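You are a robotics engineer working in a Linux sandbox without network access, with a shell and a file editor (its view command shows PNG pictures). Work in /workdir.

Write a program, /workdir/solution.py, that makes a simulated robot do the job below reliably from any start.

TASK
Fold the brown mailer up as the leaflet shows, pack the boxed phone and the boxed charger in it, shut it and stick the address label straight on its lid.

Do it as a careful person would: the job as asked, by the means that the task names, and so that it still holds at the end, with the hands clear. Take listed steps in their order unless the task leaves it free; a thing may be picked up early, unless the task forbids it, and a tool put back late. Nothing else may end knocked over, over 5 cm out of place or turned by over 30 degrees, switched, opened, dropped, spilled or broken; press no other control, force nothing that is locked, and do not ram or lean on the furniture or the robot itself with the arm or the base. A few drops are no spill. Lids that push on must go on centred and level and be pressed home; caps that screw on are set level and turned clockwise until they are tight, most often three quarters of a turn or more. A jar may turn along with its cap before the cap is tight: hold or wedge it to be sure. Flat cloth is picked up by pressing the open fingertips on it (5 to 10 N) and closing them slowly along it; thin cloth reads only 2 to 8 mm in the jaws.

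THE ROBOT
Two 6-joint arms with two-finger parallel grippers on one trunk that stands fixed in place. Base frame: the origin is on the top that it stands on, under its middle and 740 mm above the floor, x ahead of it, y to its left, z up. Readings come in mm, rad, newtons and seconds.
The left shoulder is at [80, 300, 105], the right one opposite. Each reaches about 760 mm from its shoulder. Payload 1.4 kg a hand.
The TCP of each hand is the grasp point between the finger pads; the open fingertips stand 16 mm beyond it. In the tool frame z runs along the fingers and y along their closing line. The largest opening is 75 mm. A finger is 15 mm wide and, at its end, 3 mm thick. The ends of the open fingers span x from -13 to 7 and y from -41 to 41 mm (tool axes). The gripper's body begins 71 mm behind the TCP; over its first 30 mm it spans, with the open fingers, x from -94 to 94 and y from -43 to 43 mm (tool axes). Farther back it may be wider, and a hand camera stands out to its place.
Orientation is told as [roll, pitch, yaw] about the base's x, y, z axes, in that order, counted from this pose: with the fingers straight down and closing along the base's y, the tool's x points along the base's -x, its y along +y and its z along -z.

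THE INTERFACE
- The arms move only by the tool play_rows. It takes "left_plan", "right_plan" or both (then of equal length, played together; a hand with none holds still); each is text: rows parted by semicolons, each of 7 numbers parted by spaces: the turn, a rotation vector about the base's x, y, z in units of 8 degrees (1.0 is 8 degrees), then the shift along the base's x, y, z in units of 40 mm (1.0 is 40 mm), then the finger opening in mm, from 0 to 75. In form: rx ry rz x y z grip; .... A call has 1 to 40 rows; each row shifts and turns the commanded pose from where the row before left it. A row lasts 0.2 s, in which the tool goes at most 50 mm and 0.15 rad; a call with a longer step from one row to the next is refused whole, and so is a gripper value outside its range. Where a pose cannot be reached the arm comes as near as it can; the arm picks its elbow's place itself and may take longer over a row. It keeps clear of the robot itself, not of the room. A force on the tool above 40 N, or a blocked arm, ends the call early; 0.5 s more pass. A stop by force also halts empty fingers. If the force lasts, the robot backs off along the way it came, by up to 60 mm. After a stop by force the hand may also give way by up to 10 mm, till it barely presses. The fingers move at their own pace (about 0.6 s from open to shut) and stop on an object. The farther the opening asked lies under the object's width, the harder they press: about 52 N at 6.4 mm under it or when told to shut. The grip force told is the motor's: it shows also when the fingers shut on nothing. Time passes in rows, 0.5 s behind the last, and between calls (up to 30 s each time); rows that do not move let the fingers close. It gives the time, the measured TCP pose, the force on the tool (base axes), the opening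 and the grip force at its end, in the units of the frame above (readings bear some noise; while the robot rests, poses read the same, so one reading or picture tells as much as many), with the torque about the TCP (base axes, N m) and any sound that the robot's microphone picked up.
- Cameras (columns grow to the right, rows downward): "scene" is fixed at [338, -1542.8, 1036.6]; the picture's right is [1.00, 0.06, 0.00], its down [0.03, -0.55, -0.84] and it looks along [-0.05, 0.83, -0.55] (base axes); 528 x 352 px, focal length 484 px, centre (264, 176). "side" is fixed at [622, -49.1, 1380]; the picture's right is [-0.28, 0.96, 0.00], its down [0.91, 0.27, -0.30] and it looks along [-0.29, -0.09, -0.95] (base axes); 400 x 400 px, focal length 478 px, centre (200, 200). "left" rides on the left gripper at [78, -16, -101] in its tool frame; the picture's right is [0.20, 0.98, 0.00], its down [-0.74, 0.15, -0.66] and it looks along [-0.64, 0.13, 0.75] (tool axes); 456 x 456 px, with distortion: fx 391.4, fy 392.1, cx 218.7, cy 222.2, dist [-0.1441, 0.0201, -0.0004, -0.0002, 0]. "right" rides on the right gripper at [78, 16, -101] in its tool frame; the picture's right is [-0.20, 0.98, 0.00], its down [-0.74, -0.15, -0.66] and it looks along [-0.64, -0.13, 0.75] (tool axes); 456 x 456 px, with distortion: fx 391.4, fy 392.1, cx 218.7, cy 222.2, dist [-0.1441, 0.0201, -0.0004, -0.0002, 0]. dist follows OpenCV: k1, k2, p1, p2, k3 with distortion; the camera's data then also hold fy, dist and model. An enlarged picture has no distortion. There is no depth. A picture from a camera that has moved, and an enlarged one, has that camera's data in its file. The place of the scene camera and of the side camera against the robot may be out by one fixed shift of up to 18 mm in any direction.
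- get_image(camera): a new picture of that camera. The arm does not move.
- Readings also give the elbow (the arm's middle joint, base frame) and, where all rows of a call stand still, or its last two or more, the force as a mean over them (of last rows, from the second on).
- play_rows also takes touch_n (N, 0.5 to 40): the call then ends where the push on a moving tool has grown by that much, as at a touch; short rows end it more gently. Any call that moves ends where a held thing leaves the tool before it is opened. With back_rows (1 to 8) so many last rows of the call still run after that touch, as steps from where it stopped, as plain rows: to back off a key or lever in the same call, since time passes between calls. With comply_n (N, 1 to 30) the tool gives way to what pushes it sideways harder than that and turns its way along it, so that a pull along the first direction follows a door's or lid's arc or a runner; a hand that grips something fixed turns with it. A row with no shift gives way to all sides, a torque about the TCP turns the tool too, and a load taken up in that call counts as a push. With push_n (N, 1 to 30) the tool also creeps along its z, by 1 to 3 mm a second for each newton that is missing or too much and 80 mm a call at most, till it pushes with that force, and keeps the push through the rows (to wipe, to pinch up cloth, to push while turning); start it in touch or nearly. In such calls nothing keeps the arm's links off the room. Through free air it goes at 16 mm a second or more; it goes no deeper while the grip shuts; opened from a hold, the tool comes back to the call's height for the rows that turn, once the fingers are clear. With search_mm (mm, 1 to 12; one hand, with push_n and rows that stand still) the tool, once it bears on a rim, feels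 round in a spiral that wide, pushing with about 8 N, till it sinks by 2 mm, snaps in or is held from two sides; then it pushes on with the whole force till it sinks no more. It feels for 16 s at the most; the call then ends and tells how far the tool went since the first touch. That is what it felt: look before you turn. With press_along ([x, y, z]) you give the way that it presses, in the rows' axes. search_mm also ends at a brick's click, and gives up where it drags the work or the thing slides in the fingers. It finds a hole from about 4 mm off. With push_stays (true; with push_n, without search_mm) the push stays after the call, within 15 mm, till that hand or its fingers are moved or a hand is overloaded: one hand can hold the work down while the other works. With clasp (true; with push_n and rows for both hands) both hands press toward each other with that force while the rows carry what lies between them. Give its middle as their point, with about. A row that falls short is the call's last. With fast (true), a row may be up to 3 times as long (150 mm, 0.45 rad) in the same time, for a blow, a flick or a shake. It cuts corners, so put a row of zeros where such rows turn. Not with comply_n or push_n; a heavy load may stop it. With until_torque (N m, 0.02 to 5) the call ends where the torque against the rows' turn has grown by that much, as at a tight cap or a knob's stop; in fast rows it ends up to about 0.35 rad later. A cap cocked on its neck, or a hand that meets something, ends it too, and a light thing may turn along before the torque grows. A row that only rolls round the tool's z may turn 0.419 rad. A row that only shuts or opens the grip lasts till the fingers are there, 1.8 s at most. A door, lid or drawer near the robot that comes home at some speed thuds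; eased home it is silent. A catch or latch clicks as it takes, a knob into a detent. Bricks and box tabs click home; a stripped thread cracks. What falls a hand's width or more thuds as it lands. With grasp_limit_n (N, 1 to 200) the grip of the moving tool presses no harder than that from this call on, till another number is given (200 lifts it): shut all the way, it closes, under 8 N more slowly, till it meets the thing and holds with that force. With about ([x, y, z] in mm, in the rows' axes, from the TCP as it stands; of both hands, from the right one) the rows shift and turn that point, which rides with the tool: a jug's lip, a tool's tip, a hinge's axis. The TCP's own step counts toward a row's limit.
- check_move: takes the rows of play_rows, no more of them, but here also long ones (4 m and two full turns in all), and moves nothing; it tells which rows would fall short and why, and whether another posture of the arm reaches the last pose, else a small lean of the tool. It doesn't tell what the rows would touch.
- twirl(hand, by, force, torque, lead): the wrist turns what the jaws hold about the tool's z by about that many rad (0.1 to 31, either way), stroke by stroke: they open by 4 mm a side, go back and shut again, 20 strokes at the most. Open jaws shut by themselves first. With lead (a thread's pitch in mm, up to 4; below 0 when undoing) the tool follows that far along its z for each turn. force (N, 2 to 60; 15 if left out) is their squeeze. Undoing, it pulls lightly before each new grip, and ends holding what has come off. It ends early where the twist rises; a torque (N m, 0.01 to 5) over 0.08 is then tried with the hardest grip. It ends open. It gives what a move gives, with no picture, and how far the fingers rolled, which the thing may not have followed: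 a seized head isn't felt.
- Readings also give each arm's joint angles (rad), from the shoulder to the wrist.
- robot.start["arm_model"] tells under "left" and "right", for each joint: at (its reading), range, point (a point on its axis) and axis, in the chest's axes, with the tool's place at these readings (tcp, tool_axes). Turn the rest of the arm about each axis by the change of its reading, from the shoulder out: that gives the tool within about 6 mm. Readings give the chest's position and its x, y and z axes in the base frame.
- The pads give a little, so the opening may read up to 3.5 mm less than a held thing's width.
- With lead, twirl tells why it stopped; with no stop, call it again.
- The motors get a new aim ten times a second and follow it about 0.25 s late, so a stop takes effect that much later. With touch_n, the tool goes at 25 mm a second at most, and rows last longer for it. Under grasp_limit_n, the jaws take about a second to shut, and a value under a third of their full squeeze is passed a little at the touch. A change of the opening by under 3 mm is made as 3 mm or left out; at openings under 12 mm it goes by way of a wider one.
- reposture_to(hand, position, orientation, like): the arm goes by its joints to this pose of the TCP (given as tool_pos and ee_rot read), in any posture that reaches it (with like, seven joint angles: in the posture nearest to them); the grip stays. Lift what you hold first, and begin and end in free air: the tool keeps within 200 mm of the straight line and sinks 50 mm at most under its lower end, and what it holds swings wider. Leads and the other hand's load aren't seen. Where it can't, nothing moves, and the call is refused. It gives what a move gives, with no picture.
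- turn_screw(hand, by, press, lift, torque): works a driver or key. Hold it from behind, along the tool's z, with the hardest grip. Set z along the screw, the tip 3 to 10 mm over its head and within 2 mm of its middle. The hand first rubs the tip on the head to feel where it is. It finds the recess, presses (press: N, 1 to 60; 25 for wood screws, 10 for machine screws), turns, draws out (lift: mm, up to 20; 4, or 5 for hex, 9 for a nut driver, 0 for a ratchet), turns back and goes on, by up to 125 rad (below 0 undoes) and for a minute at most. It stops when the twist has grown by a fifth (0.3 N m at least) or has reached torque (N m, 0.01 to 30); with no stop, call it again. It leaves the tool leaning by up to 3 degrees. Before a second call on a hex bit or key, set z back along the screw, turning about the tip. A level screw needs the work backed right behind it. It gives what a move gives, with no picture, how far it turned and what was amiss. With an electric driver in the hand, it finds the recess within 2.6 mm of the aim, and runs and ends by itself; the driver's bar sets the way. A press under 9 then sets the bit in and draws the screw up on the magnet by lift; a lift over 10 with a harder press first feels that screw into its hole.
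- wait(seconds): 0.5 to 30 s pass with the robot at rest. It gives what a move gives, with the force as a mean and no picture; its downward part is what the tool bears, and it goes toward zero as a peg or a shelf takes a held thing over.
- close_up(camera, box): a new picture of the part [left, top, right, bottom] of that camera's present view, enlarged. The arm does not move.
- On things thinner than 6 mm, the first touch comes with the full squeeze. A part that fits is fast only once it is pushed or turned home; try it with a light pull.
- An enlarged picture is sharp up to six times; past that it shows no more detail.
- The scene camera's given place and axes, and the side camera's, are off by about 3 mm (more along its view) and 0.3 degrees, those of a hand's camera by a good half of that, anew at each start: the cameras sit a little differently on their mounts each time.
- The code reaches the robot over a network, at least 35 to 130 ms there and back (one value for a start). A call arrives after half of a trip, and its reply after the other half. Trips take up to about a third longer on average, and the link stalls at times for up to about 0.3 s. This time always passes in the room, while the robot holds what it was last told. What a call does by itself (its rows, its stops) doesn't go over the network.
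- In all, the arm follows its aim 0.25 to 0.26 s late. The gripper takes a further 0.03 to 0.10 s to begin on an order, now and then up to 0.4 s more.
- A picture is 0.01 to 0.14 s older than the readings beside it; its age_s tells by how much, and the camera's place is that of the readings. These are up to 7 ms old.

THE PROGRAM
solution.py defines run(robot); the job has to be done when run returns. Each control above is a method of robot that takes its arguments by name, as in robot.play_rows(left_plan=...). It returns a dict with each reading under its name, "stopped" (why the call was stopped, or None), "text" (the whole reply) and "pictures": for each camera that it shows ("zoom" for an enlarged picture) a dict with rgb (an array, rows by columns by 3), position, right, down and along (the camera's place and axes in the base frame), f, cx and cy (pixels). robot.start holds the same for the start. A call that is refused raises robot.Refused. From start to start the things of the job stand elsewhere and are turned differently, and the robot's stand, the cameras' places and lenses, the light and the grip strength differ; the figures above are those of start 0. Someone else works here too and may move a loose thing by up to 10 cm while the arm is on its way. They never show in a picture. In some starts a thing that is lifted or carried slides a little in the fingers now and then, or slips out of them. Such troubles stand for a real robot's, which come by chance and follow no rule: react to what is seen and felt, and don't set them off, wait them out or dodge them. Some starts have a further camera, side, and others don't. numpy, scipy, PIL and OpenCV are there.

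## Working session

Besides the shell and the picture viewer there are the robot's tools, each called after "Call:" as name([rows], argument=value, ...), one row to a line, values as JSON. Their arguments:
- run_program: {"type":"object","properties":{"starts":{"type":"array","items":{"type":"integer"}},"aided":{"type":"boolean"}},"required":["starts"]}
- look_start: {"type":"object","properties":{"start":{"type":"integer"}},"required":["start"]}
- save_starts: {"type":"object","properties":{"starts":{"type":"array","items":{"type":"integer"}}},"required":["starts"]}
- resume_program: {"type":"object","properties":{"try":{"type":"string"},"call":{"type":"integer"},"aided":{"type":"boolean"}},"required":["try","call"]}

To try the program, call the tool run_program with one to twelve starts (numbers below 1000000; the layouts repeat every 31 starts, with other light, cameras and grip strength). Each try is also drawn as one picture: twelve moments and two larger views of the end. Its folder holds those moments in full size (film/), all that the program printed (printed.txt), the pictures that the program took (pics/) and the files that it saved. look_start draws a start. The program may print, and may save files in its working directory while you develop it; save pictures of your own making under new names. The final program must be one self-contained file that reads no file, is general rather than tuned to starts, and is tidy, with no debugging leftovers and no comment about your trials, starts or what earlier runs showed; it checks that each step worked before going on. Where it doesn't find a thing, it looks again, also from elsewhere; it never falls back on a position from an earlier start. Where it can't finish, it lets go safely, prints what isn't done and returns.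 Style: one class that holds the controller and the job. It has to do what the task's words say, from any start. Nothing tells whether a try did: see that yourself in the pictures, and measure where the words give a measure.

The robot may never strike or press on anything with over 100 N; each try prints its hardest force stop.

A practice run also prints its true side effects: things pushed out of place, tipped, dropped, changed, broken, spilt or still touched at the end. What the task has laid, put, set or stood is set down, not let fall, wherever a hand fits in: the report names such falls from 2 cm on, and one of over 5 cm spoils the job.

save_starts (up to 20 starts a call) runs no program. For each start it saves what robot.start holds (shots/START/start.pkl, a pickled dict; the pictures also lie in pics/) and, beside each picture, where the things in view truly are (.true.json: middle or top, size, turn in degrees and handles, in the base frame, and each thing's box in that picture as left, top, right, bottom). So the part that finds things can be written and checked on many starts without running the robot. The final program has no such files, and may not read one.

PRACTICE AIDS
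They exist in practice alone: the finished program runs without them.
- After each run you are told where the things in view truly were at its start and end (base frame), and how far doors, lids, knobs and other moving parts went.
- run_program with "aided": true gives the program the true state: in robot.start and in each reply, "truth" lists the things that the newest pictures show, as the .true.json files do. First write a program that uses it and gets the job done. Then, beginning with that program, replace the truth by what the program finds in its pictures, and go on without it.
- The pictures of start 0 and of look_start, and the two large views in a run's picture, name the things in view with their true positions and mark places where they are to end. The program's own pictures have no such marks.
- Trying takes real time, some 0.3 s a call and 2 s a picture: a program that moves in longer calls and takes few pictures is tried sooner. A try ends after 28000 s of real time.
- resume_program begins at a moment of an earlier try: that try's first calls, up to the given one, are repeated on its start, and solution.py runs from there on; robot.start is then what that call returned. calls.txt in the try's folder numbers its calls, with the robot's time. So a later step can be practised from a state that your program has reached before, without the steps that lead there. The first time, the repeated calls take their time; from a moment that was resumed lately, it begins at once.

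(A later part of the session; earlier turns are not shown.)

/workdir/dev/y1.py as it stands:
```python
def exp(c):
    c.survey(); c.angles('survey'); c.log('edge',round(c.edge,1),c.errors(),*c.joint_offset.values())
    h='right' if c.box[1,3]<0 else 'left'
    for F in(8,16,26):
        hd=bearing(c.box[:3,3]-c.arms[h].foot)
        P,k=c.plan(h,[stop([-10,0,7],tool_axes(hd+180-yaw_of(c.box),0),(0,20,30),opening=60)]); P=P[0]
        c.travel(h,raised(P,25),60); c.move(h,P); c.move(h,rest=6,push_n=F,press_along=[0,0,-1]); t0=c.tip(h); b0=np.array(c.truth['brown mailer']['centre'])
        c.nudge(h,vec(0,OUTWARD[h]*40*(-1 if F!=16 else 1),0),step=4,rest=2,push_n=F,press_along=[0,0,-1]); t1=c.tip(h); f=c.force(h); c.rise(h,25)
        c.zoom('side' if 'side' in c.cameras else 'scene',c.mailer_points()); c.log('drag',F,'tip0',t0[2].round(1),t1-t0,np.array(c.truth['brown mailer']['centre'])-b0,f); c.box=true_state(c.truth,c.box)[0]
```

```bash
cd /workdir && ls && wc -l src/* dev/h.py dev/x9.py dev/y1.py && cat src/a_head.py src/b_arm.py
```

```text
__pycache__
dev
mk.sh
old
pics
runs
sh.sh
shots
show.sh
solution.py
src
start0
tools
view
  265 src/a_head.py
  184 src/b_arm.py
  129 src/c_plan.py
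  184 src/d_see.py
  106 src/e_find.py
   63 src/z_dev.py
  399 dev/h.py
   34 dev/x9.py
    9 dev/y1.py
 1373 total
"""Folds a roll-end mailer, packs a phone and a charger in it, shuts it and labels it.

Lengths are in mm and angles in degrees; joint angles alone are in radians. Poses are 4 x 4 matrices, and most
functions also take arrays of them. The mailer's frame has its origin under the middle of its floor, X toward the
front wall and Z up. A side of the mailer is named by the sign of its Y.
"""
import re
from itertools import product
from types import SimpleNamespace as Record

import cv2
import numpy as np
from scipy.optimize import least_squares
from scipy.sparse import csr_matrix
from scipy.sparse.csgraph import dijkstra
from scipy.spatial.transform import Rotation

HANDS = ('left', 'right')
OTHER = {'left': 'right', 'right': 'left'}
OUTWARD = {'left': 1, 'right': -1}
SIDES = (1, -1)
JOINTS = [0, 1, 3, 4, 5, 6]
TOOL_DOWN = np.diag([-1.0, 1.0, -1.0])
WORLD = np.eye(4)
TIP = np.array([-3.0, 0.0, 16.0])
SAG_PER_NM = np.array([0.0, 0.14, 0.14, 0.55, 0.55, 0.0])
GIVE_PER_N = 0.3

# The hand as balls (x, y, z, radius) in the tool's frame: one shut finger, from its tip back, and the rest.
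FINGER = np.array([(1, 2, 12, 4), (-2, 3, -2, 7), (0, 6, -18, 8), (-24, 5, -18, 6), (-2, 10, -36, 10),
                   (-24, 10, -36, 10), (-44, 8, -36, 8), (-6, 14, -58, 13), (-32, 14, -58, 13), (-58, 14, -60, 13),
                   (-84, 14, -64, 12)], float)
PALM = np.array([(x, y, -83, 13) for x in (-5, -44, -83) for y in (-31, 0, 31)]
                + [(-44, 0, z, 30) for z in (-115, -145, -175)]
                + [(-82, 0, -110, 16), (15, 0, -120, 8), (45, 0, -118, 10)], float)
HAND_CAMERA = (83.0, 16.0, -112.0, 18.0)

SIZES = {'phone': (135.0, 56.0, 18.0), 'charger': (80.0, 46.0, 20.0), 'feeder': (118.0, 120.0, 75.0),
         'label': (90.0, 60.0, 75.0)}
LABEL_ON_FEEDER = 38.0

CARD = 3.0
# Each panel: parent, a point of its crease, the axis that folds it inward, and its outline in the flat blank.
PANELS = {
    'floor': (None, None, None, [(66.4, 108.2), (-66.4, 108.2), (-66.4, -108.2), (66.4, -108.2)]),
    'front': ('floor', (66.4, 0), (0, -1), [(66.4, -105), (129.3, -105), (129.3, -11), (119, -4), (119, 4),
                                            (129.3, 11), (129.3, 105), (66.4, 105)]),
    'back': ('floor', (-66.4, 0), (0, 1), [(-66.4, 105), (-129.3, 105), (-129.3, -105), (-66.4, -105)]),
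    'lid': ('back', (-129.3, 0), (0, 1), [(-129.3, 97), (-259, 97), (-259, -97), (-129.3, -97)]),
    'flap': ('lid', (-259, 0), (0, 1), [(-259, 92.5), (-296, 92.5), (-310, 86), (-315.7, 72),
                                        (-315.7, -72), (-310, -86), (-296, -92.5), (-259, -92.5)]),
}
EAR = [(69.3, 104.8), (127, 104.8), (125, 141.7), (111.3, 167), (69.3, 167)]
INNER_END = [(60.7, 238.5), (47, 238.5), (46, 241.5), (24, 241.5), (23, 238.5)]
for sign in SIDES:
    PANELS.update({(part, sign): (parent, (0, sign * crease), (sign, 0), [(x, sign * y) for x, y in outline][::sign])
                   for part, parent, crease, outline in (
        ('front ear', 'front', 104.8, EAR),
        ('back ear', 'back', 104.8, [(-x, y) for x, y in EAR[::-1]]),
        ('wing', 'lid', 96.4, [(-132.4, 96.4), (-134, 105), (-138, 114.6), (-146, 124), (-157, 133),
                               (-186, 150.7), (-233, 150.7), (-252, 96.4)]),
        ('outer', 'floor', 108.2, [(67.9, 108.2), (67.9, 171.2), (-67.9, 171.2), (-67.9, 108.2)]),
        ('rim', ('outer', sign), 171.2, [(63.6, 171.2), (63.6, 178), (-63.6, 178), (-63.6, 171.2)]),
        ('inner', ('rim', sign), 178.0, [(63.6, 178), *INNER_END, *[(-x, y) for x, y in INNER_END[::-1]],
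                                         (-63.6, 178)]))})
HINGES = list(PANELS)[1:]
SLOTS = [[(x, y), (x, y + 4.7), (x + 28, y + 4.7), (x + 28, y)] for x in (-49, 21) for y in (-104, 99.3)]

# Steps of colour across an edge, as weights of the logarithms of red, green and blue that make them about one.
BRIGHT = np.full(3, 1 / 3)
BROWN = np.array([1.5, -1.0, -0.5]) / 0.2
TEAL = np.array([-1.0, 1.0, 0.0]) / 0.3
BLUE = np.array([-1.0, 0.0, 1.0]) / 0.6
CREAM = BRIGHT / 0.6 + np.array([0.5, 0.5, -1.0]) / 0.25
# The top of each thing: lines with its inside to their left, and the step of colour across them.
LOOKS = {
    'phone': [([(-42, -28), (67.5, -28), (67.5, 28), (-42, 28)], BRIGHT / 0.4),
              ([(-42, 28), (-67.5, 28), (-67.5, -28), (-42, -28), (-42, 28)], TEAL)],
    'charger': [([(40, -23), (40, 23), (-40, 23), (-40, -23), (40, -23)], BLUE)],
    'label': [([(15, 30), (-45, 30), (-45, -30), (15, -30)], BRIGHT / 0.9),
              ([(25, -30), (45, -30), (45, 30), (25, 30)], BRIGHT / 0.45),
              ([(0, 60), (-97, 60), (-97, -60), (0, -60)], -BRIGHT / 0.6)]}


def vec(*values):
    return np.stack(np.broadcast_arrays(*values), -1).astype(float)


def norm(vector):
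    return np.linalg.norm(vector, axis=-1)


def unit(vector):
    return np.asarray(vector, float) / np.maximum(norm(vector), 1e-9)[..., None]


def sin(degrees):
    return np.sin(np.radians(degrees))


def cos(degrees):
    return np.cos(np.radians(degrees))


def wrap(degrees, period=360.0):
    return (degrees + period / 2) % period - period / 2


def bearing(vector):
    return np.degrees(np.arctan2(vector[..., 1], vector[..., 0]))


def short_of(values, least):
    return np.maximum(0, least - values)


def grid(*axes):
    """Every combination of the axes' values, one to a row."""
    return vec(*np.meshgrid(*axes, indexing='ij')).reshape(-1, len(axes))


def rotation(vector):
    """The rotation matrix of a rotation vector."""
    vector = np.radians(vector)
    return Rotation.from_rotvec(vector.reshape(-1, 3)).as_matrix().reshape(*vector.shape, 3)


def rotation_vector(matrix):
    axes = matrix[..., :3, :3]
    return np.degrees(Rotation.from_matrix(axes.reshape(-1, 3, 3)).as_rotvec()).reshape(axes.shape[:-1])


def pose(axes, place=(0, 0, 0)):
    matrix = np.zeros(np.broadcast_shapes(np.shape(axes)[:-2], np.shape(place)[:-1]) + (4, 4))
    matrix[..., :3, :3], matrix[..., :3, 3], matrix[..., 3, 3] = axes, place, 1
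    return matrix


def shift(offset):
    return pose(WORLD[:3, :3], offset)


def raised(matrix, height):
    return shift(vec(0, 0, height)) @ matrix


def rotate(matrix, vector):
    return (matrix[..., :3, :3] @ np.asarray(vector, float)[..., None])[..., 0]


def turn(vector, centre):
    """The motion that turns by a rotation vector about a point."""
    axes = rotation(vector)
    return pose(axes, centre - rotate(axes, centre))


def flat_pose(x, y, yaw):
    return pose(rotation(vec(0, 0, yaw)), vec(x, y, 0))


def yaw_of(matrix):
    return bearing(matrix[..., :2, 0])


def inverse(matrix):
    axes = np.swapaxes(matrix[..., :3, :3], -1, -2)
    return pose(axes, -rotate(axes, matrix[..., :3, 3]))


def apply(matrix, points):
    """Where each pose takes a point, or each of a row of points."""
    place = matrix[..., :3, 3] if np.ndim(points) == 1 else matrix[..., None, :3, 3]
    return np.asarray(points, float) @ np.swapaxes(matrix[..., :3, :3], -1, -2) + place


def between(first, last, part):
    part = np.asarray(part, float)[..., None]
    axes = rotation(part * rotation_vector(last @ inverse(first))) @ first[:3, :3]
    return pose(axes, first[:3, 3] + part * (last - first)[:3, 3])


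def tool_axes(camera, lean=0.0, roll=0.0):
    """Axes of a tool whose camera is at the given bearing.

    With lean the fingers point away from the camera's side, with roll they swing along their closing line.
    """
    return rotation(vec(0, 0, camera + 180)) @ rotation(vec(0, -lean, 0)) @ rotation(vec(roll, 0, 0)) @ TOOL_DOWN


def tip_pose(axes, place, point=TIP):
    """The pose of the TCP that puts a point of the tool at a place."""
    return pose(axes, place - rotate(axes, point))


def panel_poses(folds):
    """The motions that take the panels from the flat blank to their folded places."""
    creases, axes = (np.array([(*PANELS[name][k], z) for name in HINGES]) for k, z in ((1, CARD / 2), (2, 0)))
    poses = {'floor': WORLD}
    for name, fold in zip(HINGES, turn(axes * [[folds.get(name, 0.0)] for name in HINGES], creases)):
        poses[name] = poses[PANELS[name][0]] @ fold
    return poses


def block(frame, low, high):
    """An obstacle: the pose of a cuboid's middle, with its half sizes for a last row."""
    matrix = frame @ shift(np.add(low, high) / 2)
    matrix[3, :3] = np.subtract(high, low) / 2
    return matrix


def gaps(balls, blocks):
    """The distance from each ball to the nearest block, below zero within it."""
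    beyond = abs((balls[..., None, :, :3] - blocks[..., None, :3, 3]) @ blocks[..., :3, :3]) - blocks[..., 3:, :3]
    x, y, z = np.moveaxis(beyond, -1, 0)
    outside = np.sqrt(np.maximum(x, 0) ** 2 + np.maximum(y, 0) ** 2 + np.maximum(z, 0) ** 2)
    return (outside + np.minimum(np.maximum(np.maximum(x, y), z), 0)).min(-2) - balls[..., 3]


def apart(balls, others):
    """How far two sets of balls are from each other; the robot wants more room between the thick parts."""
    first, second = balls[..., :3], others[:, :3]
    squares = (first ** 2).sum(-1)[..., None] + (second ** 2).sum(-1) - 2 * first @ second.T
    radii = balls[..., 3:] + others[:, 3] + 22 * ((balls[..., 3:] > 15) & (others[:, 3] > 15))
    return (np.sqrt(np.maximum(squares, 0)) - radii).min((-1, -2))


def stop(place, axes, give=(0, 0, 0), folds=None, opening=0.0, point=TIP):
    """Where a point of the tool is to be in the mailer's frame, while the mailer has these folds.

    `give` holds the turns about the tool's own axes that count as little.
    """
    return Record(place=np.array(place, float), axes=axes, give=np.array(give, float), folds=folds or {},
                  opening=opening, point=np.array(point, float))


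def eye_of(picture):
    return pose(np.array([picture['right'], picture['down'], picture['along']]).T, picture['position'])


def require(condition, failure):
    if not condition:
        raise RuntimeError(failure)


def six_numbers(matrix):
    return np.r_[rotation_vector(matrix), matrix[:3, 3]]


def from_six(numbers):
    return pose(rotation(numbers[:3]), numbers[3:])


def along_lines(corners, spacing):
    """Evenly spaced points on a chain of lines, and the lines' directions there."""
    corners = vec(*np.transpose(corners), 0)
    pairs = [(a + (b - a) * (k + 0.5) / count, unit(b - a)) for a, b in zip(corners, corners[1:])
             for count in [int(round(norm(b - a) / spacing))] for k in range(count)]
    return np.swapaxes(pairs, 0, 1)


def hidden(eye, rays, balls):
    """Whether each ray from an eye meets a ball."""
    distance = norm(balls[..., :3] - eye)
    width = np.where(distance > 1.5 * balls[..., 3], (balls[..., 3] + 5) / distance, 0)
    return (unit(balls[..., :3] - eye) @ unit(rays).T > np.sqrt(short_of(width ** 2, 1))[..., None]).any(-2)


class MailerJob:
    """The controller of both arms, what they see, and the job."""

    def __init__(self, robot):
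        self.robot = robot
        self.reading = robot.start
        self.arms = {hand: self.arm_geometry(robot.start['arm_model'][hand]) for hand in HANDS}
        self.joint_offset = {hand: vec(0, -1.3, -0.4, -0.4, 0, 0) for hand in HANDS}
        self.grip = {hand: np.clip(self.opening(hand), 0, 75) for hand in HANDS}
        self.aim, self.sent, self.heard = {}, {}, ''
        self.anchor(*HANDS)
        self.cameras = dict(robot.start['pictures'])
        self.fixed_cameras = [camera for camera in ('side', 'scene') if camera in self.cameras]
        self.camera_error = {camera: np.zeros(6) for camera in self.cameras}
        self.hand_camera = {hand: inverse(self.read_pose(hand)) @ eye_of(self.cameras[hand]) for hand in HANDS}
        self.sheet = self.flat_sheet()
        self.box, self.edge = None, None
        self.folds = dict.fromkeys(HINGES, 0.0)
        self.things = {}
        self.random = np.random.default_rng(0)

    # ---------------------------------------------------------------- kinematics

    def arm_geometry(self, model):
        """The arm's axes and links in the posture nearest to the model's that points the tool straight down."""
        chest = np.array(self.reading['chest position'])
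        arm = Record(at=np.array(model['at'])[JOINTS], range=np.array(model['range'])[JOINTS].T,
                     point=np.array(model['point'])[JOINTS] + chest, axis=unit(np.array(model['axis'])[JOINTS]))
        home = vec(0, *arm.at[1:3], np.pi - arm.at[1:3].sum(), np.pi / 2, 0)
        links = self.links(arm, home)
        arm.at, arm.axis, arm.point = home, rotate(links, arm.axis), rotate(links, arm.point) + links[:, :3, 3]
        arm.tool = links[5] @ pose(rotation(rotation_vector(np.array(model['tool_axes']).T)), model['tcp'] + chest)
        arm.foot, wrist = arm.point[0] * [1, 1, 0], vec(*arm.point[5, :2], arm.point[4, 2])
        arm.plane = [complex(x - arm.foot[0], z) for x, _, z in (*arm.point[1:4], wrist)]
        arm.wrist = apply(inverse(arm.tool), wrist)
        arm.sense = np.sign([arm.axis[0, 2], 1, 1, 1, arm.axis[4, 0], arm.axis[5, 2]])
        return arm

    @staticmethod
    def links(arm, joints):
        links = turn(arm.axis * np.degrees(joints - arm.at)[..., None], arm.point)
        for j in range(1, 6):
            links[..., j, :, :] = links[..., j - 1, :, :] @ links[..., j, :, :]
        return links

    def forward(self, hand, joints):
        return self.links(self.arms[hand], joints)[..., 5, :, :] @ self.arms[hand].tool

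    def solve(self, hand, target):
        """The joint angles of a pose, and by how many degrees they stay within their ranges."""
        arm = self.arms[hand]
        wrist = apply(target, arm.wrist) - arm.foot
        heading = np.arctan2(wrist[..., 1], wrist[..., 0])
        axes = target[..., :3, :3] * np.diag(TOOL_DOWN)
        level = (axes[..., 0, :] + 1j * axes[..., 1, :]) * np.exp(-1j * heading)[..., None]
        pitch = np.arctan2(level[..., 2].real, axes[..., 2, 2])
        swing = -np.arcsin(np.clip(level[..., 2].imag, -1, 1))
        spin = np.arctan2(level[..., 0].imag, level[..., 1].imag)
        shoulder, elbow, knuckle, centre = arm.plane
        upper, fore = elbow - shoulder, knuckle - elbow
        span = norm(wrist[..., :2]) + 1j * wrist[..., 2] + (knuckle - centre) * np.exp(-1j * pitch) - shoulder
        cosine = (abs(span) ** 2 - abs(upper) ** 2 - abs(fore) ** 2) / (2 * abs(upper) * abs(fore))
        bend = np.angle(fore / upper) + np.arccos(np.clip(cosine, -1, 1))
        lift = -np.angle(span / (upper + fore * np.exp(-1j * bend)))
        joints = arm.at + arm.sense * vec(heading, lift, bend, pitch - lift - bend, swing, spin)
        room = np.degrees(np.minimum(joints - arm.range[0], arm.range[1] - joints).min(-1))
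        return joints, np.minimum(room, 100 * (0.95 - cosine))

    def sag(self, hand, joints):
        """How far the arm's own weight bends each joint beyond its reading."""
        arm = self.arms[hand]
        links, point = self.links(arm, joints), arm.point
        middles = np.array([point[0], (point[1] + point[2]) / 2, (point[2] + point[3]) / 2 + [40, 0, 0], point[4],
                            point[5] + [0, 0, 20], point[5] + [-5, 0, -50]])
        borne = np.triu(np.ones((6, 6))) * vec(0, 1.3, 0.9, 0.45, 0.35, 0.7) * 9.81e-3
        lever = (borne @ (rotate(links, middles) + links[..., :3, 3])
                 - borne.sum(1)[:, None] * (rotate(links, point) + links[..., :3, 3]))
        return SAG_PER_NM * np.cross(lever, rotate(links, arm.axis))[..., 2]

    def correction(self, hand, joints):
        """The motion from where the TCP reads at these joint angles to where it truly is."""
        error = np.radians(self.joint_offset[hand] + self.sag(hand, joints))
        return self.forward(hand, joints + error) @ inverse(self.forward(hand, joints))

    # ---------------------------------------------------------------- readings

    def joints(self, hand):
        return np.array(self.reading[hand + '_joint angles'])[JOINTS]

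    def read_pose(self, hand):
        axes = Rotation.from_euler('xyz', self.reading[hand + '_ee_rot']).as_matrix()
        return pose(axes @ TOOL_DOWN, self.reading[hand + '_tool_pos'])

    def tool(self, hand):
        return self.correction(hand, self.joints(hand)) @ self.read_pose(hand)

    def tip(self, hand):
        return apply(self.tool(hand), TIP)

    def lag(self, hand):
        return apply(self.aim[hand], TIP) - self.tip(hand)

    def force(self, hand):
        return np.array(self.reading.get(hand + '_mean force', self.reading[hand + '_wrist_force']))

    def opening(self, hand):
        return self.reading[hand + '_gripper_width']

    def take(self, reply):
        self.reading = reply
        self.heard += ' '.join(re.findall('heard:.*', reply['text']))

    def wait(self, seconds):
        self.take(self.robot.wait(seconds=seconds))

    # ---------------------------------------------------------------- motion

    def anchor(self, *hands):
        """Count the next rows from where the hands have got to."""
        for hand in hands:
            self.aim[hand], self.sent[hand] = self.tool(hand), self.read_pose(hand)

    def command(self, hand, target):
        """The pose to ask for so that the TCP truly gets to the target."""
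        asked = target
        for _ in range(2):
            asked = inverse(self.correction(hand, self.solve(hand, asked)[0])) @ target
        return asked

    def row(self, hand, target, opening):
        last = self.sent[hand]
        if not np.allclose(target, self.aim[hand], atol=1e-6):
            self.sent[hand] = self.command(hand, target)
        self.aim[hand], self.grip[hand] = target, opening
        numbers = [*rotation_vector(self.sent[hand] @ inverse(last)) / 8, *(self.sent[hand] - last)[:3, 3] / 40]
        return ' '.join(f'{number:.5f}' for number in numbers) + f' {opening:.1f}'

    def move(self, hand, *path, grip=None, step=10.0, rest=0, **options):
        """Take a hand through poses in rows of `step` mm, and return whether it got to the end.

        `grip` is an opening to take at once, or a list of openings to reach along with the poses.
        """
        path = path or [self.aim[hand]]
        grips = np.broadcast_to(self.grip[hand] if grip is None else grip, len(path))
        rows = [(self.aim[hand], self.grip[hand] if np.ndim(grip) else grips[0])]
        for target, opening in zip(path, grips):
            last, was = rows[-1]
            count = max(norm((target - last)[:3, 3]) / step, norm(rotation_vector(target @ inverse(last))) / min(7, step))
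            parts = np.linspace(0, 1, int(count) + 2)[1:]
            rows += zip(between(last, target, parts), was + parts * (opening - was))
        rows = rows[1:] + rows[-1:] * rest
        for first in range(0, len(rows), 40):
            plan = ';'.join(self.row(hand, *row) for row in rows[first:first + 40])
            self.take(self.robot.play_rows(**{hand + '_plan': plan}, **options))
            if self.reading['stopped'] or 'out of reach' in self.reading['text']:
                self.anchor(hand)
                slipped = re.search(r'row (\d+).*left the tool', self.reading['text'])
                if not slipped:
                    return False
                poses, openings = zip(*rows[first + int(slipped[1]):] or rows[-1:])
                return self.move(hand, *poses, grip=openings, step=1.2 * step, **options)
        return True

    def nudge(self, hand, offset, **options):
        return self.move(hand, shift(offset) @ self.aim[hand], **options)

    def strain(self, hand, goal, most=15.0, within=2.0, tries=2):
        """Lead the command ahead of a loaded tool, by `most` mm at the most, until its tip is at the goal."""
        for _ in range(tries):
            if norm(apply(goal, TIP) - self.tip(hand)) < within:
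                break
            lead = self.lag(hand)
            if not self.move(hand, shift(lead * most / max(most, norm(lead))) @ goal, step=6):
                break

    def press(self, hand, force, rows=9):
        """Bear on what lies just below the fingers, and keep bearing on it."""
        return self.move(hand, rest=rows, push_n=force, press_along=[0, 0, -1], push_stays=True)

    def rise(self, hand, height):
        self.anchor(hand)
        return self.nudge(hand, vec(0, 0, height), step=12)
```

```bash
cd /workdir && cat src/c_plan.py src/d_see.py
```

```text
    # ---------------------------------------------------------------- keeping clear

    def balls(self, hand, target, joints, opening):
        """The hand and its arm as balls; the first four are the ends of the fingers."""
        arm = self.arms[hand]
        parts = np.vstack([np.repeat(FINGER, 2, 0), PALM, vec(*HAND_CAMERA) * [1, -OUTWARD[hand], 1, 1]])
        finger = np.r_[np.tile(SIDES, len(FINGER)), np.zeros(len(PALM) + 1)]
        parts[finger < 0, 1] *= -1
        spread = np.multiply.outer(opening, finger / 2)[..., None] * target[..., None, :3, 1]
        lift, bend, pitch = np.moveaxis(np.exp(-1j * np.cumsum((joints - arm.at)[..., 1:4, None], -2)), -2, 0)
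        shoulder, elbow, knuckle, wrist = arm.plane
        upper, fore = (elbow - shoulder) * lift, (knuckle - elbow) * bend
        spots = shoulder + np.concatenate([upper * np.linspace(0.4, 1, 4), upper + fore * np.linspace(0.06 + 0.2j, 1, 6),
                                           upper + fore + (wrist - knuckle + vec(0, 62)) * pitch], -1)
        level = spots.real * np.exp(1j * arm.sense[0] * joints[..., :1])
        centres = np.concatenate([apply(target, parts[:, :3]) + spread,
                                  arm.foot + vec(level.real, level.imag, spots.imag)], -2)
        return vec(*np.moveaxis(centres, -1, 0), np.r_[parts[:, 3], np.full(spots.shape[-1], 40.0)])

    def balls_now(self, hand):
        return self.balls(hand, self.tool(hand), self.joints(hand), self.opening(hand))

    def room_blocks(self, skip=()):
        """The table, the robot's pole, all that lies behind and beside the robot, and the things on the table."""
        blocks = [block(WORLD, (-500, -1500, -60), (self.edge or 450, 1500, 0)),
                  block(WORLD, (-50, -50, 0), (50, 50, 900)), block(WORLD, (-500, -1500, 0), (-60, 1500, 500)),
                  block(WORLD, (-500, 620, 0), (1500, 900, 900))]
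        return blocks + [block(frame, np.multiply(SIZES[name], (-0.5, -0.5, 0)), np.multiply(SIZES[name], (0.5, 0.5, 1)))
                         for name, frame in self.things.items() if name not in skip]

    def surroundings(self, box=None, folds=None, skip=()):
        """The room's blocks and the mailer's panels, as they are or as they will be."""
        box, blocks = self.box if box is None else box, self.room_blocks(skip)
        for name, panel in panel_poses({**self.folds, **(folds or {})}).items():
            if name not in skip and box is not None:
                low, high = np.min(PANELS[name][3], 0), np.max(PANELS[name][3], 0) - (25 * (name[0] == 'wing'), 0)
                blocks.append(block(box @ panel, (*low, 0), (*high, CARD)))
        return np.array(blocks)

    def trouble(self, hand, target, blocks, opening=0.0, other=None, margin=5.0):
        """Zero where the arm reaches a pose with room to spare, and the greater the less it does."""
        joints, room = self.solve(hand, target)
        balls = self.balls(hand, target, joints, opening)
        trouble = short_of(room, margin) ** 2 + (short_of(gaps(balls[..., 4:, :], blocks), margin) ** 2).sum(-1) / 4
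        return trouble if other is None else trouble + short_of(apart(balls, other), margin + 4) ** 2 / 4

    def plan(self, hand, stops, skip=(), box=None, other=None, margin=5.0):
        """The poses of a hand's stops, each turned from its wished axes no more than it must be, and their costs."""
        box, poses, costs = self.box if box is None else box, [], []
        for at in stops:
            blocks, change = self.surroundings(box, at.folds, skip), np.zeros(3)
            ways = np.unique(grid(*[(-1, 0, 1)] * 3) * np.minimum(at.give, 20), axis=0)
            for step in (0, 1, 0.7, 0.35, 0.15):
                changes = change + step * ways[:None if step else 1]
                targets = box @ tip_pose(at.axes @ rotation(changes), at.place, at.point)
                cost = (self.trouble(hand, targets, blocks, at.opening, other, margin)
                        + ((changes / np.maximum(at.give, 1e-6)) ** 2).sum(1))
                change = changes[cost.argmin()]
                if cost.min() < 0.05:
                    break
            poses.append(targets[cost.argmin()])
            costs.append(cost.min())
        return np.array(poses), np.array(costs)

    def route(self, hand, first, last, blocks, opening):
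        """Poses through free air from one pose to another, along which every joint turns evenly; None if none."""
        weight, (low, high) = np.degrees(vec(7, 7, 6, 4, 3.5, 2)), self.arms[hand].range
        ends, other = np.clip(self.solve(hand, np.array([first, last]))[0], low, high), self.balls_now(OTHER[hand])

        def steps(a, b, size):
            return np.linspace(a, b, int(norm((b - a) * weight) / size) + 2)[1:]

        def clearance(joints):
            balls = self.balls(hand, self.forward(hand, joints), joints, opening)
            return np.minimum(gaps(balls, blocks).min(-1), apart(balls, other) + 8)

        def free(a, b, margin):
            joints = steps(a, b, 18)
            near_ends = (end_gaps - 2 + 0.1 * norm((joints[:, None] - ends) * weight)).min(1)
            return (clearance(joints) >= np.minimum(margin, near_ends)).all()

        def sample():
            lifted = shift(vec(*self.random.normal(0, 60, 2), self.random.uniform(0, 220))) @ between(
                first, last, np.clip(self.random.uniform(-0.3, 1.3), 0, 1))
            spread = self.random.normal(0, self.random.choice([0.1, 0.3, 0.6]), 6)
            return np.clip(self.solve(hand, lifted)[0] + spread, low + 0.07, high - 0.07)

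        def search(margin, tries):
            if free(*ends, margin):
                return list(ends)
            trees = [[[end]] for end in ends]
            for _ in range(tries):
                joints, reached = sample(), []
                for tree in trees:
                    way = tree[norm((np.array([way[-1] for way in tree]) - joints) * weight).argmin()]
                    for end in (joints, steps(way[-1], joints, 90)[0]):
                        if free(way[-1], end, margin):
                            tree.append(way + [end])
                            reached += [tree[-1]] * (end is joints)
                            break
                if len(reached) == 2:
                    return shorten(reached[0] + reached[1][-2::-1], margin)
            return None

        def shorten(way, margin):
            for _ in range(4):
                way = way[:1] + [q for a, b in zip(way, way[1:]) for q in steps(a, b, 90)]
                short, k = way[:1], 0
                while k < len(way) - 1:
                    k = next(n for n in range(len(way) - 1, k, -1) if n == k + 1 or free(way[k], way[n], margin))
                    short.append(way[k])
                way = short[::-1]
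            return way

        end_gaps = clearance(ends)
        way = search(24, 150) or search(12, 300) or search(4, 400)
        return way and [*self.forward(hand, np.vstack([steps(a, b, 42) for a, b in zip(way, way[1:])]))[:-1], last]

    def travel(self, hand, goal, grip=None, blocks=None):
        """Move a hand through free air, and make up for what the arm falls short."""
        self.anchor(hand)
        opening = self.grip[hand] if grip is None else grip
        path = self.route(hand, self.aim[hand], goal, self.surroundings() if blocks is None else blocks, opening)
        require(path, f'the {hand} arm finds no free way')
        require(self.move(hand, *path, grip=grip, step=45), f'the {hand} arm was stopped on its way')
        self.anchor(hand)
        if norm(self.tip(hand) - apply(goal, TIP)) > 2.5:
            self.move(hand, goal)

    # ---------------------------------------------------------------- pictures

    def view(self, camera, picture):
        """A picture as the logarithms of its colours, at twice its size and blank where the robot is in the way."""
        rgb, focal, centre = picture['rgb'], vec(picture['f'], picture.get('fy', picture['f'])), vec(picture['cx'], picture['cy'])
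        if 'dist' in picture:
            lens = np.array([[focal[0], 0, centre[0]], [0, focal[1], centre[1]], [0, 0, 1]])
            rgb = cv2.undistort(rgb, lens, np.array(picture['dist'], float))
        colour = cv2.resize(np.log(cv2.GaussianBlur(rgb.astype(np.float32), (0, 0), 0.7) + 6), None, fx=2, fy=2)
        view = Record(camera=camera, colour=colour, focal=2 * focal, centre=2 * centre, given=eye_of(picture),
                      joints=self.joints(camera) if camera in HANDS else None)
        view.eye = self.eye(view)
        pixels = grid(*[np.arange(4, size, 8) for size in colour.shape[:2]])[:, ::-1]
        rays = rotate(view.eye, vec(*((pixels - view.centre) / view.focal).T, 1))
        stands = [(-z / 4, 0, z, 50 if z < 60 else 25) for z in range(0, 900, 30)]
        stands += [(*self.arms[hand].foot[:2], z, 42) for hand in HANDS for z in (10, 60, 110)]
        robot = hidden(view.eye[:3, 3], rays, np.vstack([stands, *map(self.balls_now, HANDS)]))
        robot = robot.reshape(len(range(4, len(colour), 8)), -1).astype(np.uint8)
        colour[cv2.resize(robot, colour.shape[1::-1], interpolation=cv2.INTER_NEAREST) > 0] = np.nan
        colour[[0, -1]] = colour[:, [0, -1]] = np.nan
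        return view

    def eye(self, view):
        """Where the camera of a view truly stood."""
        eye = view.given @ from_six(self.camera_error[view.camera])
        return eye if view.joints is None else self.correction(view.camera, view.joints) @ eye

    def snap(self, camera):
        return self.view(camera, self.robot.get_image(camera=camera)['pictures'][camera])

    def zoom(self, camera, points, margin=30.0):
        """An enlarged view of some points by a fixed camera."""
        picture = self.cameras[camera]
        size = np.array(picture['rgb'].shape[1::-1])
        local = apply(inverse(eye_of(picture)), points)
        pixels = picture['f'] * local[:, :2] / local[:, 2:] + (picture['cx'], picture['cy'])
        share = ((np.ptp(pixels, axis=0) / 2 + picture['f'] * margin / local[:, 2].mean()) / size).max()
        half = size * np.clip(share, 1 / 12, 1 / 2)
        middle = np.clip((pixels.min(0) + pixels.max(0)) / 2, half, size - half)
        reply = self.robot.close_up(camera=camera, box=[int(k) for k in (*middle - half, *middle + half)])
        return self.view(camera, reply['pictures']['zoom'])

    def clear_view(self, points, hands=HANDS):
        """Take the hands to where they hide the least of some points from the fixed cameras."""
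        eyes = [eye_of(self.cameras[camera])[:3, 3] for camera in self.fixed_cameras]
        for hand in hands:
            heading, radius, height = grid(np.arange(-10, 100, 15) * OUTWARD[hand], (190, 260, 330), (170, 240)).T
            places = self.arms[hand].foot + vec(radius * cos(heading), radius * sin(heading), height)
            poses = np.array([self.tool(hand), *tip_pose(tool_axes(heading + 180, (radius + height - 380) / 7), places)])
            joints = self.solve(hand, poses)[0]
            balls = self.balls(hand, poses, joints, self.grip[hand])
            shade = [hidden(eye, points - eye, balls).mean(-1) for eye in eyes]
            trouble = self.trouble(hand, poses, self.surroundings(), self.grip[hand], self.balls_now(OTHER[hand]), 12)
            best = np.argmin(np.dot((20, 10)[:len(eyes)], shade) + norm(joints - joints[0]) / 2 + trouble / 20)
            if best:
                self.travel(hand, poses[best])

    # ---------------------------------------------------------------- outlines

    @staticmethod
    def flat_sheet():
        """Points on the edges of all panels, and a map of which panel lies at each half millimetre of the blank."""
        chart, edges = np.full((1300, 1300), 255, np.uint8), []
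        outlines = [(k, k, panel[3]) for k, panel in enumerate(PANELS.values())] + [(0, 255, slot) for slot in SLOTS]
        for panel, paint, corners in outlines:
            cv2.fillPoly(chart, [np.int32(2 * np.array(corners)[:, ::-1] + 650)], paint)
            edges += [(*point, *way, panel) for point, way in zip(*along_lines([*corners, corners[0]], 5))]
        edges = np.array(edges)
        return Record(chart=chart, points=edges[:, :3], ways=edges[:, 3:6], panel=edges[:, 6].astype(int))

    def mailer_points(self, box=None, folds=None):
        panels = np.array(list(panel_poses({**self.folds, **(folds or {})}).values()))[self.sheet.panel]
        return apply(self.box if box is None else box, rotate(panels, self.sheet.points) + panels[:, :3, 3])

    def mailer_outline(self, view, box, folds):
        """The edges of the faces that a camera sees, with their insides to the left."""
        sheet, eye = self.sheet, view.eye[:3, 3]
        panels = box @ np.array(list(panel_poses(folds).values()))
        eyes = apply(inverse(panels), eye)
        facing = np.sign(eyes[sheet.panel, 2])
        own = panels[sheet.panel]
        points = rotate(own, sheet.points + vec(0, 0, CARD * (facing > 0))) + own[:, :3, 3]
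        ways, sight = rotate(own, sheet.ways) * facing[:, None], unit(points - eye)

        def depths(probes):
            """How far behind each probe every panel lies in the line of sight; infinite where it does not."""
            rays = apply(inverse(panels), probes) - eyes[:, None]
            part = (CARD / 2 - eyes[:, None, 2]) / (rays[..., 2] + 1e-9)
            x, y = np.moveaxis(np.clip(2 * (eyes[:, None] + part[..., None] * rays) + 650, 0, 1299).astype(int), -1, 0)[:2]
            return np.where(sheet.chart[x, y] == np.arange(len(panels))[:, None], (part - 1) * norm(probes - eye), np.inf)

        across = unit(np.cross(sight, ways))
        within, beyond = depths(points - 1.5 * across), depths(points + 3 * across).min(0)
        within[sheet.panel, np.arange(len(points))] = np.inf
        seen = (within.min(0) > -1) & (beyond > 8)
        return Record(points=points, ways=ways, seen=seen, tint=BROWN * np.isinf(beyond)[:, None],
                      shade=np.isfinite(beyond) / 0.3)

    @staticmethod
    def thing_outline(name, frame, spacing=5.0):
        lines = [(*point, *way, *tint) for corners, tint in LOOKS[name]
                 for point, way in zip(*along_lines(corners, spacing))]
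        points, ways, tint = np.split(np.array(lines), 3, 1)
        return Record(points=apply(frame, points + vec(0, 0, SIZES[name][2])), ways=rotate(frame, ways), tint=tint,
                      seen=np.ones(len(lines), bool), shade=np.zeros(len(lines)))

    @staticmethod
    def edge_outline(x):
        points, ways = along_lines([(x, -650), (x, 550)], 8)
        return Record(points=points, ways=ways, tint=np.tile(CREAM, (len(points), 1)), seen=np.ones(len(points), bool),
                      shade=np.zeros(len(points)))

    # ---------------------------------------------------------------- matching outlines to pictures

    @staticmethod
    def project(view, points):
        local = apply(inverse(view.eye), points)
        scale = view.focal / np.maximum(local[..., 2:], 1)
        return scale * local[..., :2] + view.centre, scale

    def contrast(self, view, outline, offsets, span, motion=WORLD):
        """How well the colours step across an outline shifted outward by each offset; NaN where it isn't seen.

        Also returns the outline's pixels and the pixel step of one millimetre outward.
        """
        points = apply(motion, outline.points)
        pixels, scale = self.project(view, points)
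        ahead = unit(self.project(view, apply(motion, outline.points + outline.ways))[0] - pixels)
        outward = scale * vec(-ahead[..., 1], ahead[..., 0])
        colours = []
        for side in (-1, 1):
            spots = pixels[..., None, :] + outward[..., None, :] * (
                np.array(offsets)[:, None] + side * np.maximum(span, 3 / scale[..., None, :1]))
            spots = np.clip(spots, 0, np.subtract(view.colour.shape[1::-1], 1)).astype(int)
            colours.append(view.colour[spots[..., 1], spots[..., 0]])
        step = colours[0] - colours[1]
        strength = (step * outline.tint[:, None]).sum(-1) + outline.shade[:, None] * abs(step @ BRIGHT)
        return np.where(outline.seen[:, None], strength, np.nan), pixels, outward

    def support(self, views, outline, slack=2.0):
        """The contrast, from 0 to 1, at each point of an outline that one of the views shows."""
        offsets = np.linspace(-slack, slack, 5)
        found = np.concatenate([self.contrast(view, outline(view), offsets, 2.0)[0].max(1) for view in views])
        return np.clip(found[np.isfinite(found)], 0, 1)

    def search(self, views, outline, motions, span):
        """The motion that takes an outline to where the views show it best."""
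        scores = np.zeros(len(motions))
        for view in views:
            edges = outline(view)
            few = np.flatnonzero(edges.seen & (edges.shade == 0))
            edges = Record(**{key: part[few[::1 + len(few) // 60]] for key, part in vars(edges).items()})
            for first in range(0, len(motions), 2000):
                strength = self.contrast(view, edges, [0], span, motions[first:first + 2000])[0]
                scores[first:first + 2000] += np.nansum(np.clip(strength, -0.5, 1) - 0.2, (1, 2))
        return motions[scores.argmax()]

    def fit(self, views, outline, spread, reaches):
        """The change, of about the given spread, that lays `outline(view, change)` on the edges in the views.

        Also returns how much the edges tell about it, as the inverse of its covariance.
        """
        change, prior = np.zeros(len(spread)), np.diag(np.asarray(spread, float) ** -2)
        for reach in reaches:
            slopes, misses, weights = [], [], []
            offsets = np.linspace(-reach, reach, 1 + 2 * min(30, int(2 * reach)))
            for view in views:
                strength, pixels, outward = self.contrast(view, outline(view, change), offsets, max(1.5, reach / 8))
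                best = (np.nan_to_num(strength) * np.exp(-0.5 * (offsets / reach) ** 2)).argmax(1)
                peak = strength[np.arange(len(best)), best]
                found = (peak > 0.35) & (np.isfinite(strength).mean(1) > 0.6)
                moved = [self.project(view, outline(view, change + 0.2 * way).points)[0] for way in np.eye(len(change))]
                slopes.append((((moved - pixels) * outward).sum(-1) / 0.2 / (outward ** 2).sum(-1).clip(1e-9)).T[found])
                misses.append(offsets[best][found])
                weights.append(np.minimum(peak[found], 1))
            slope, miss, weight = map(np.concatenate, (slopes, misses, weights))
            step = np.zeros(len(change))
            for width in np.geomspace(reach, max(1, reach / 5), 6):
                trust = weight / (1 + ((miss - slope @ step) / width) ** 2) / max(2, reach / 2) ** 2
                information = slope.T @ (slope * trust[:, None])
                step = np.linalg.solve(information + prior, slope.T @ (trust * miss) - prior @ change)
            change = change + step
        return change, information
```

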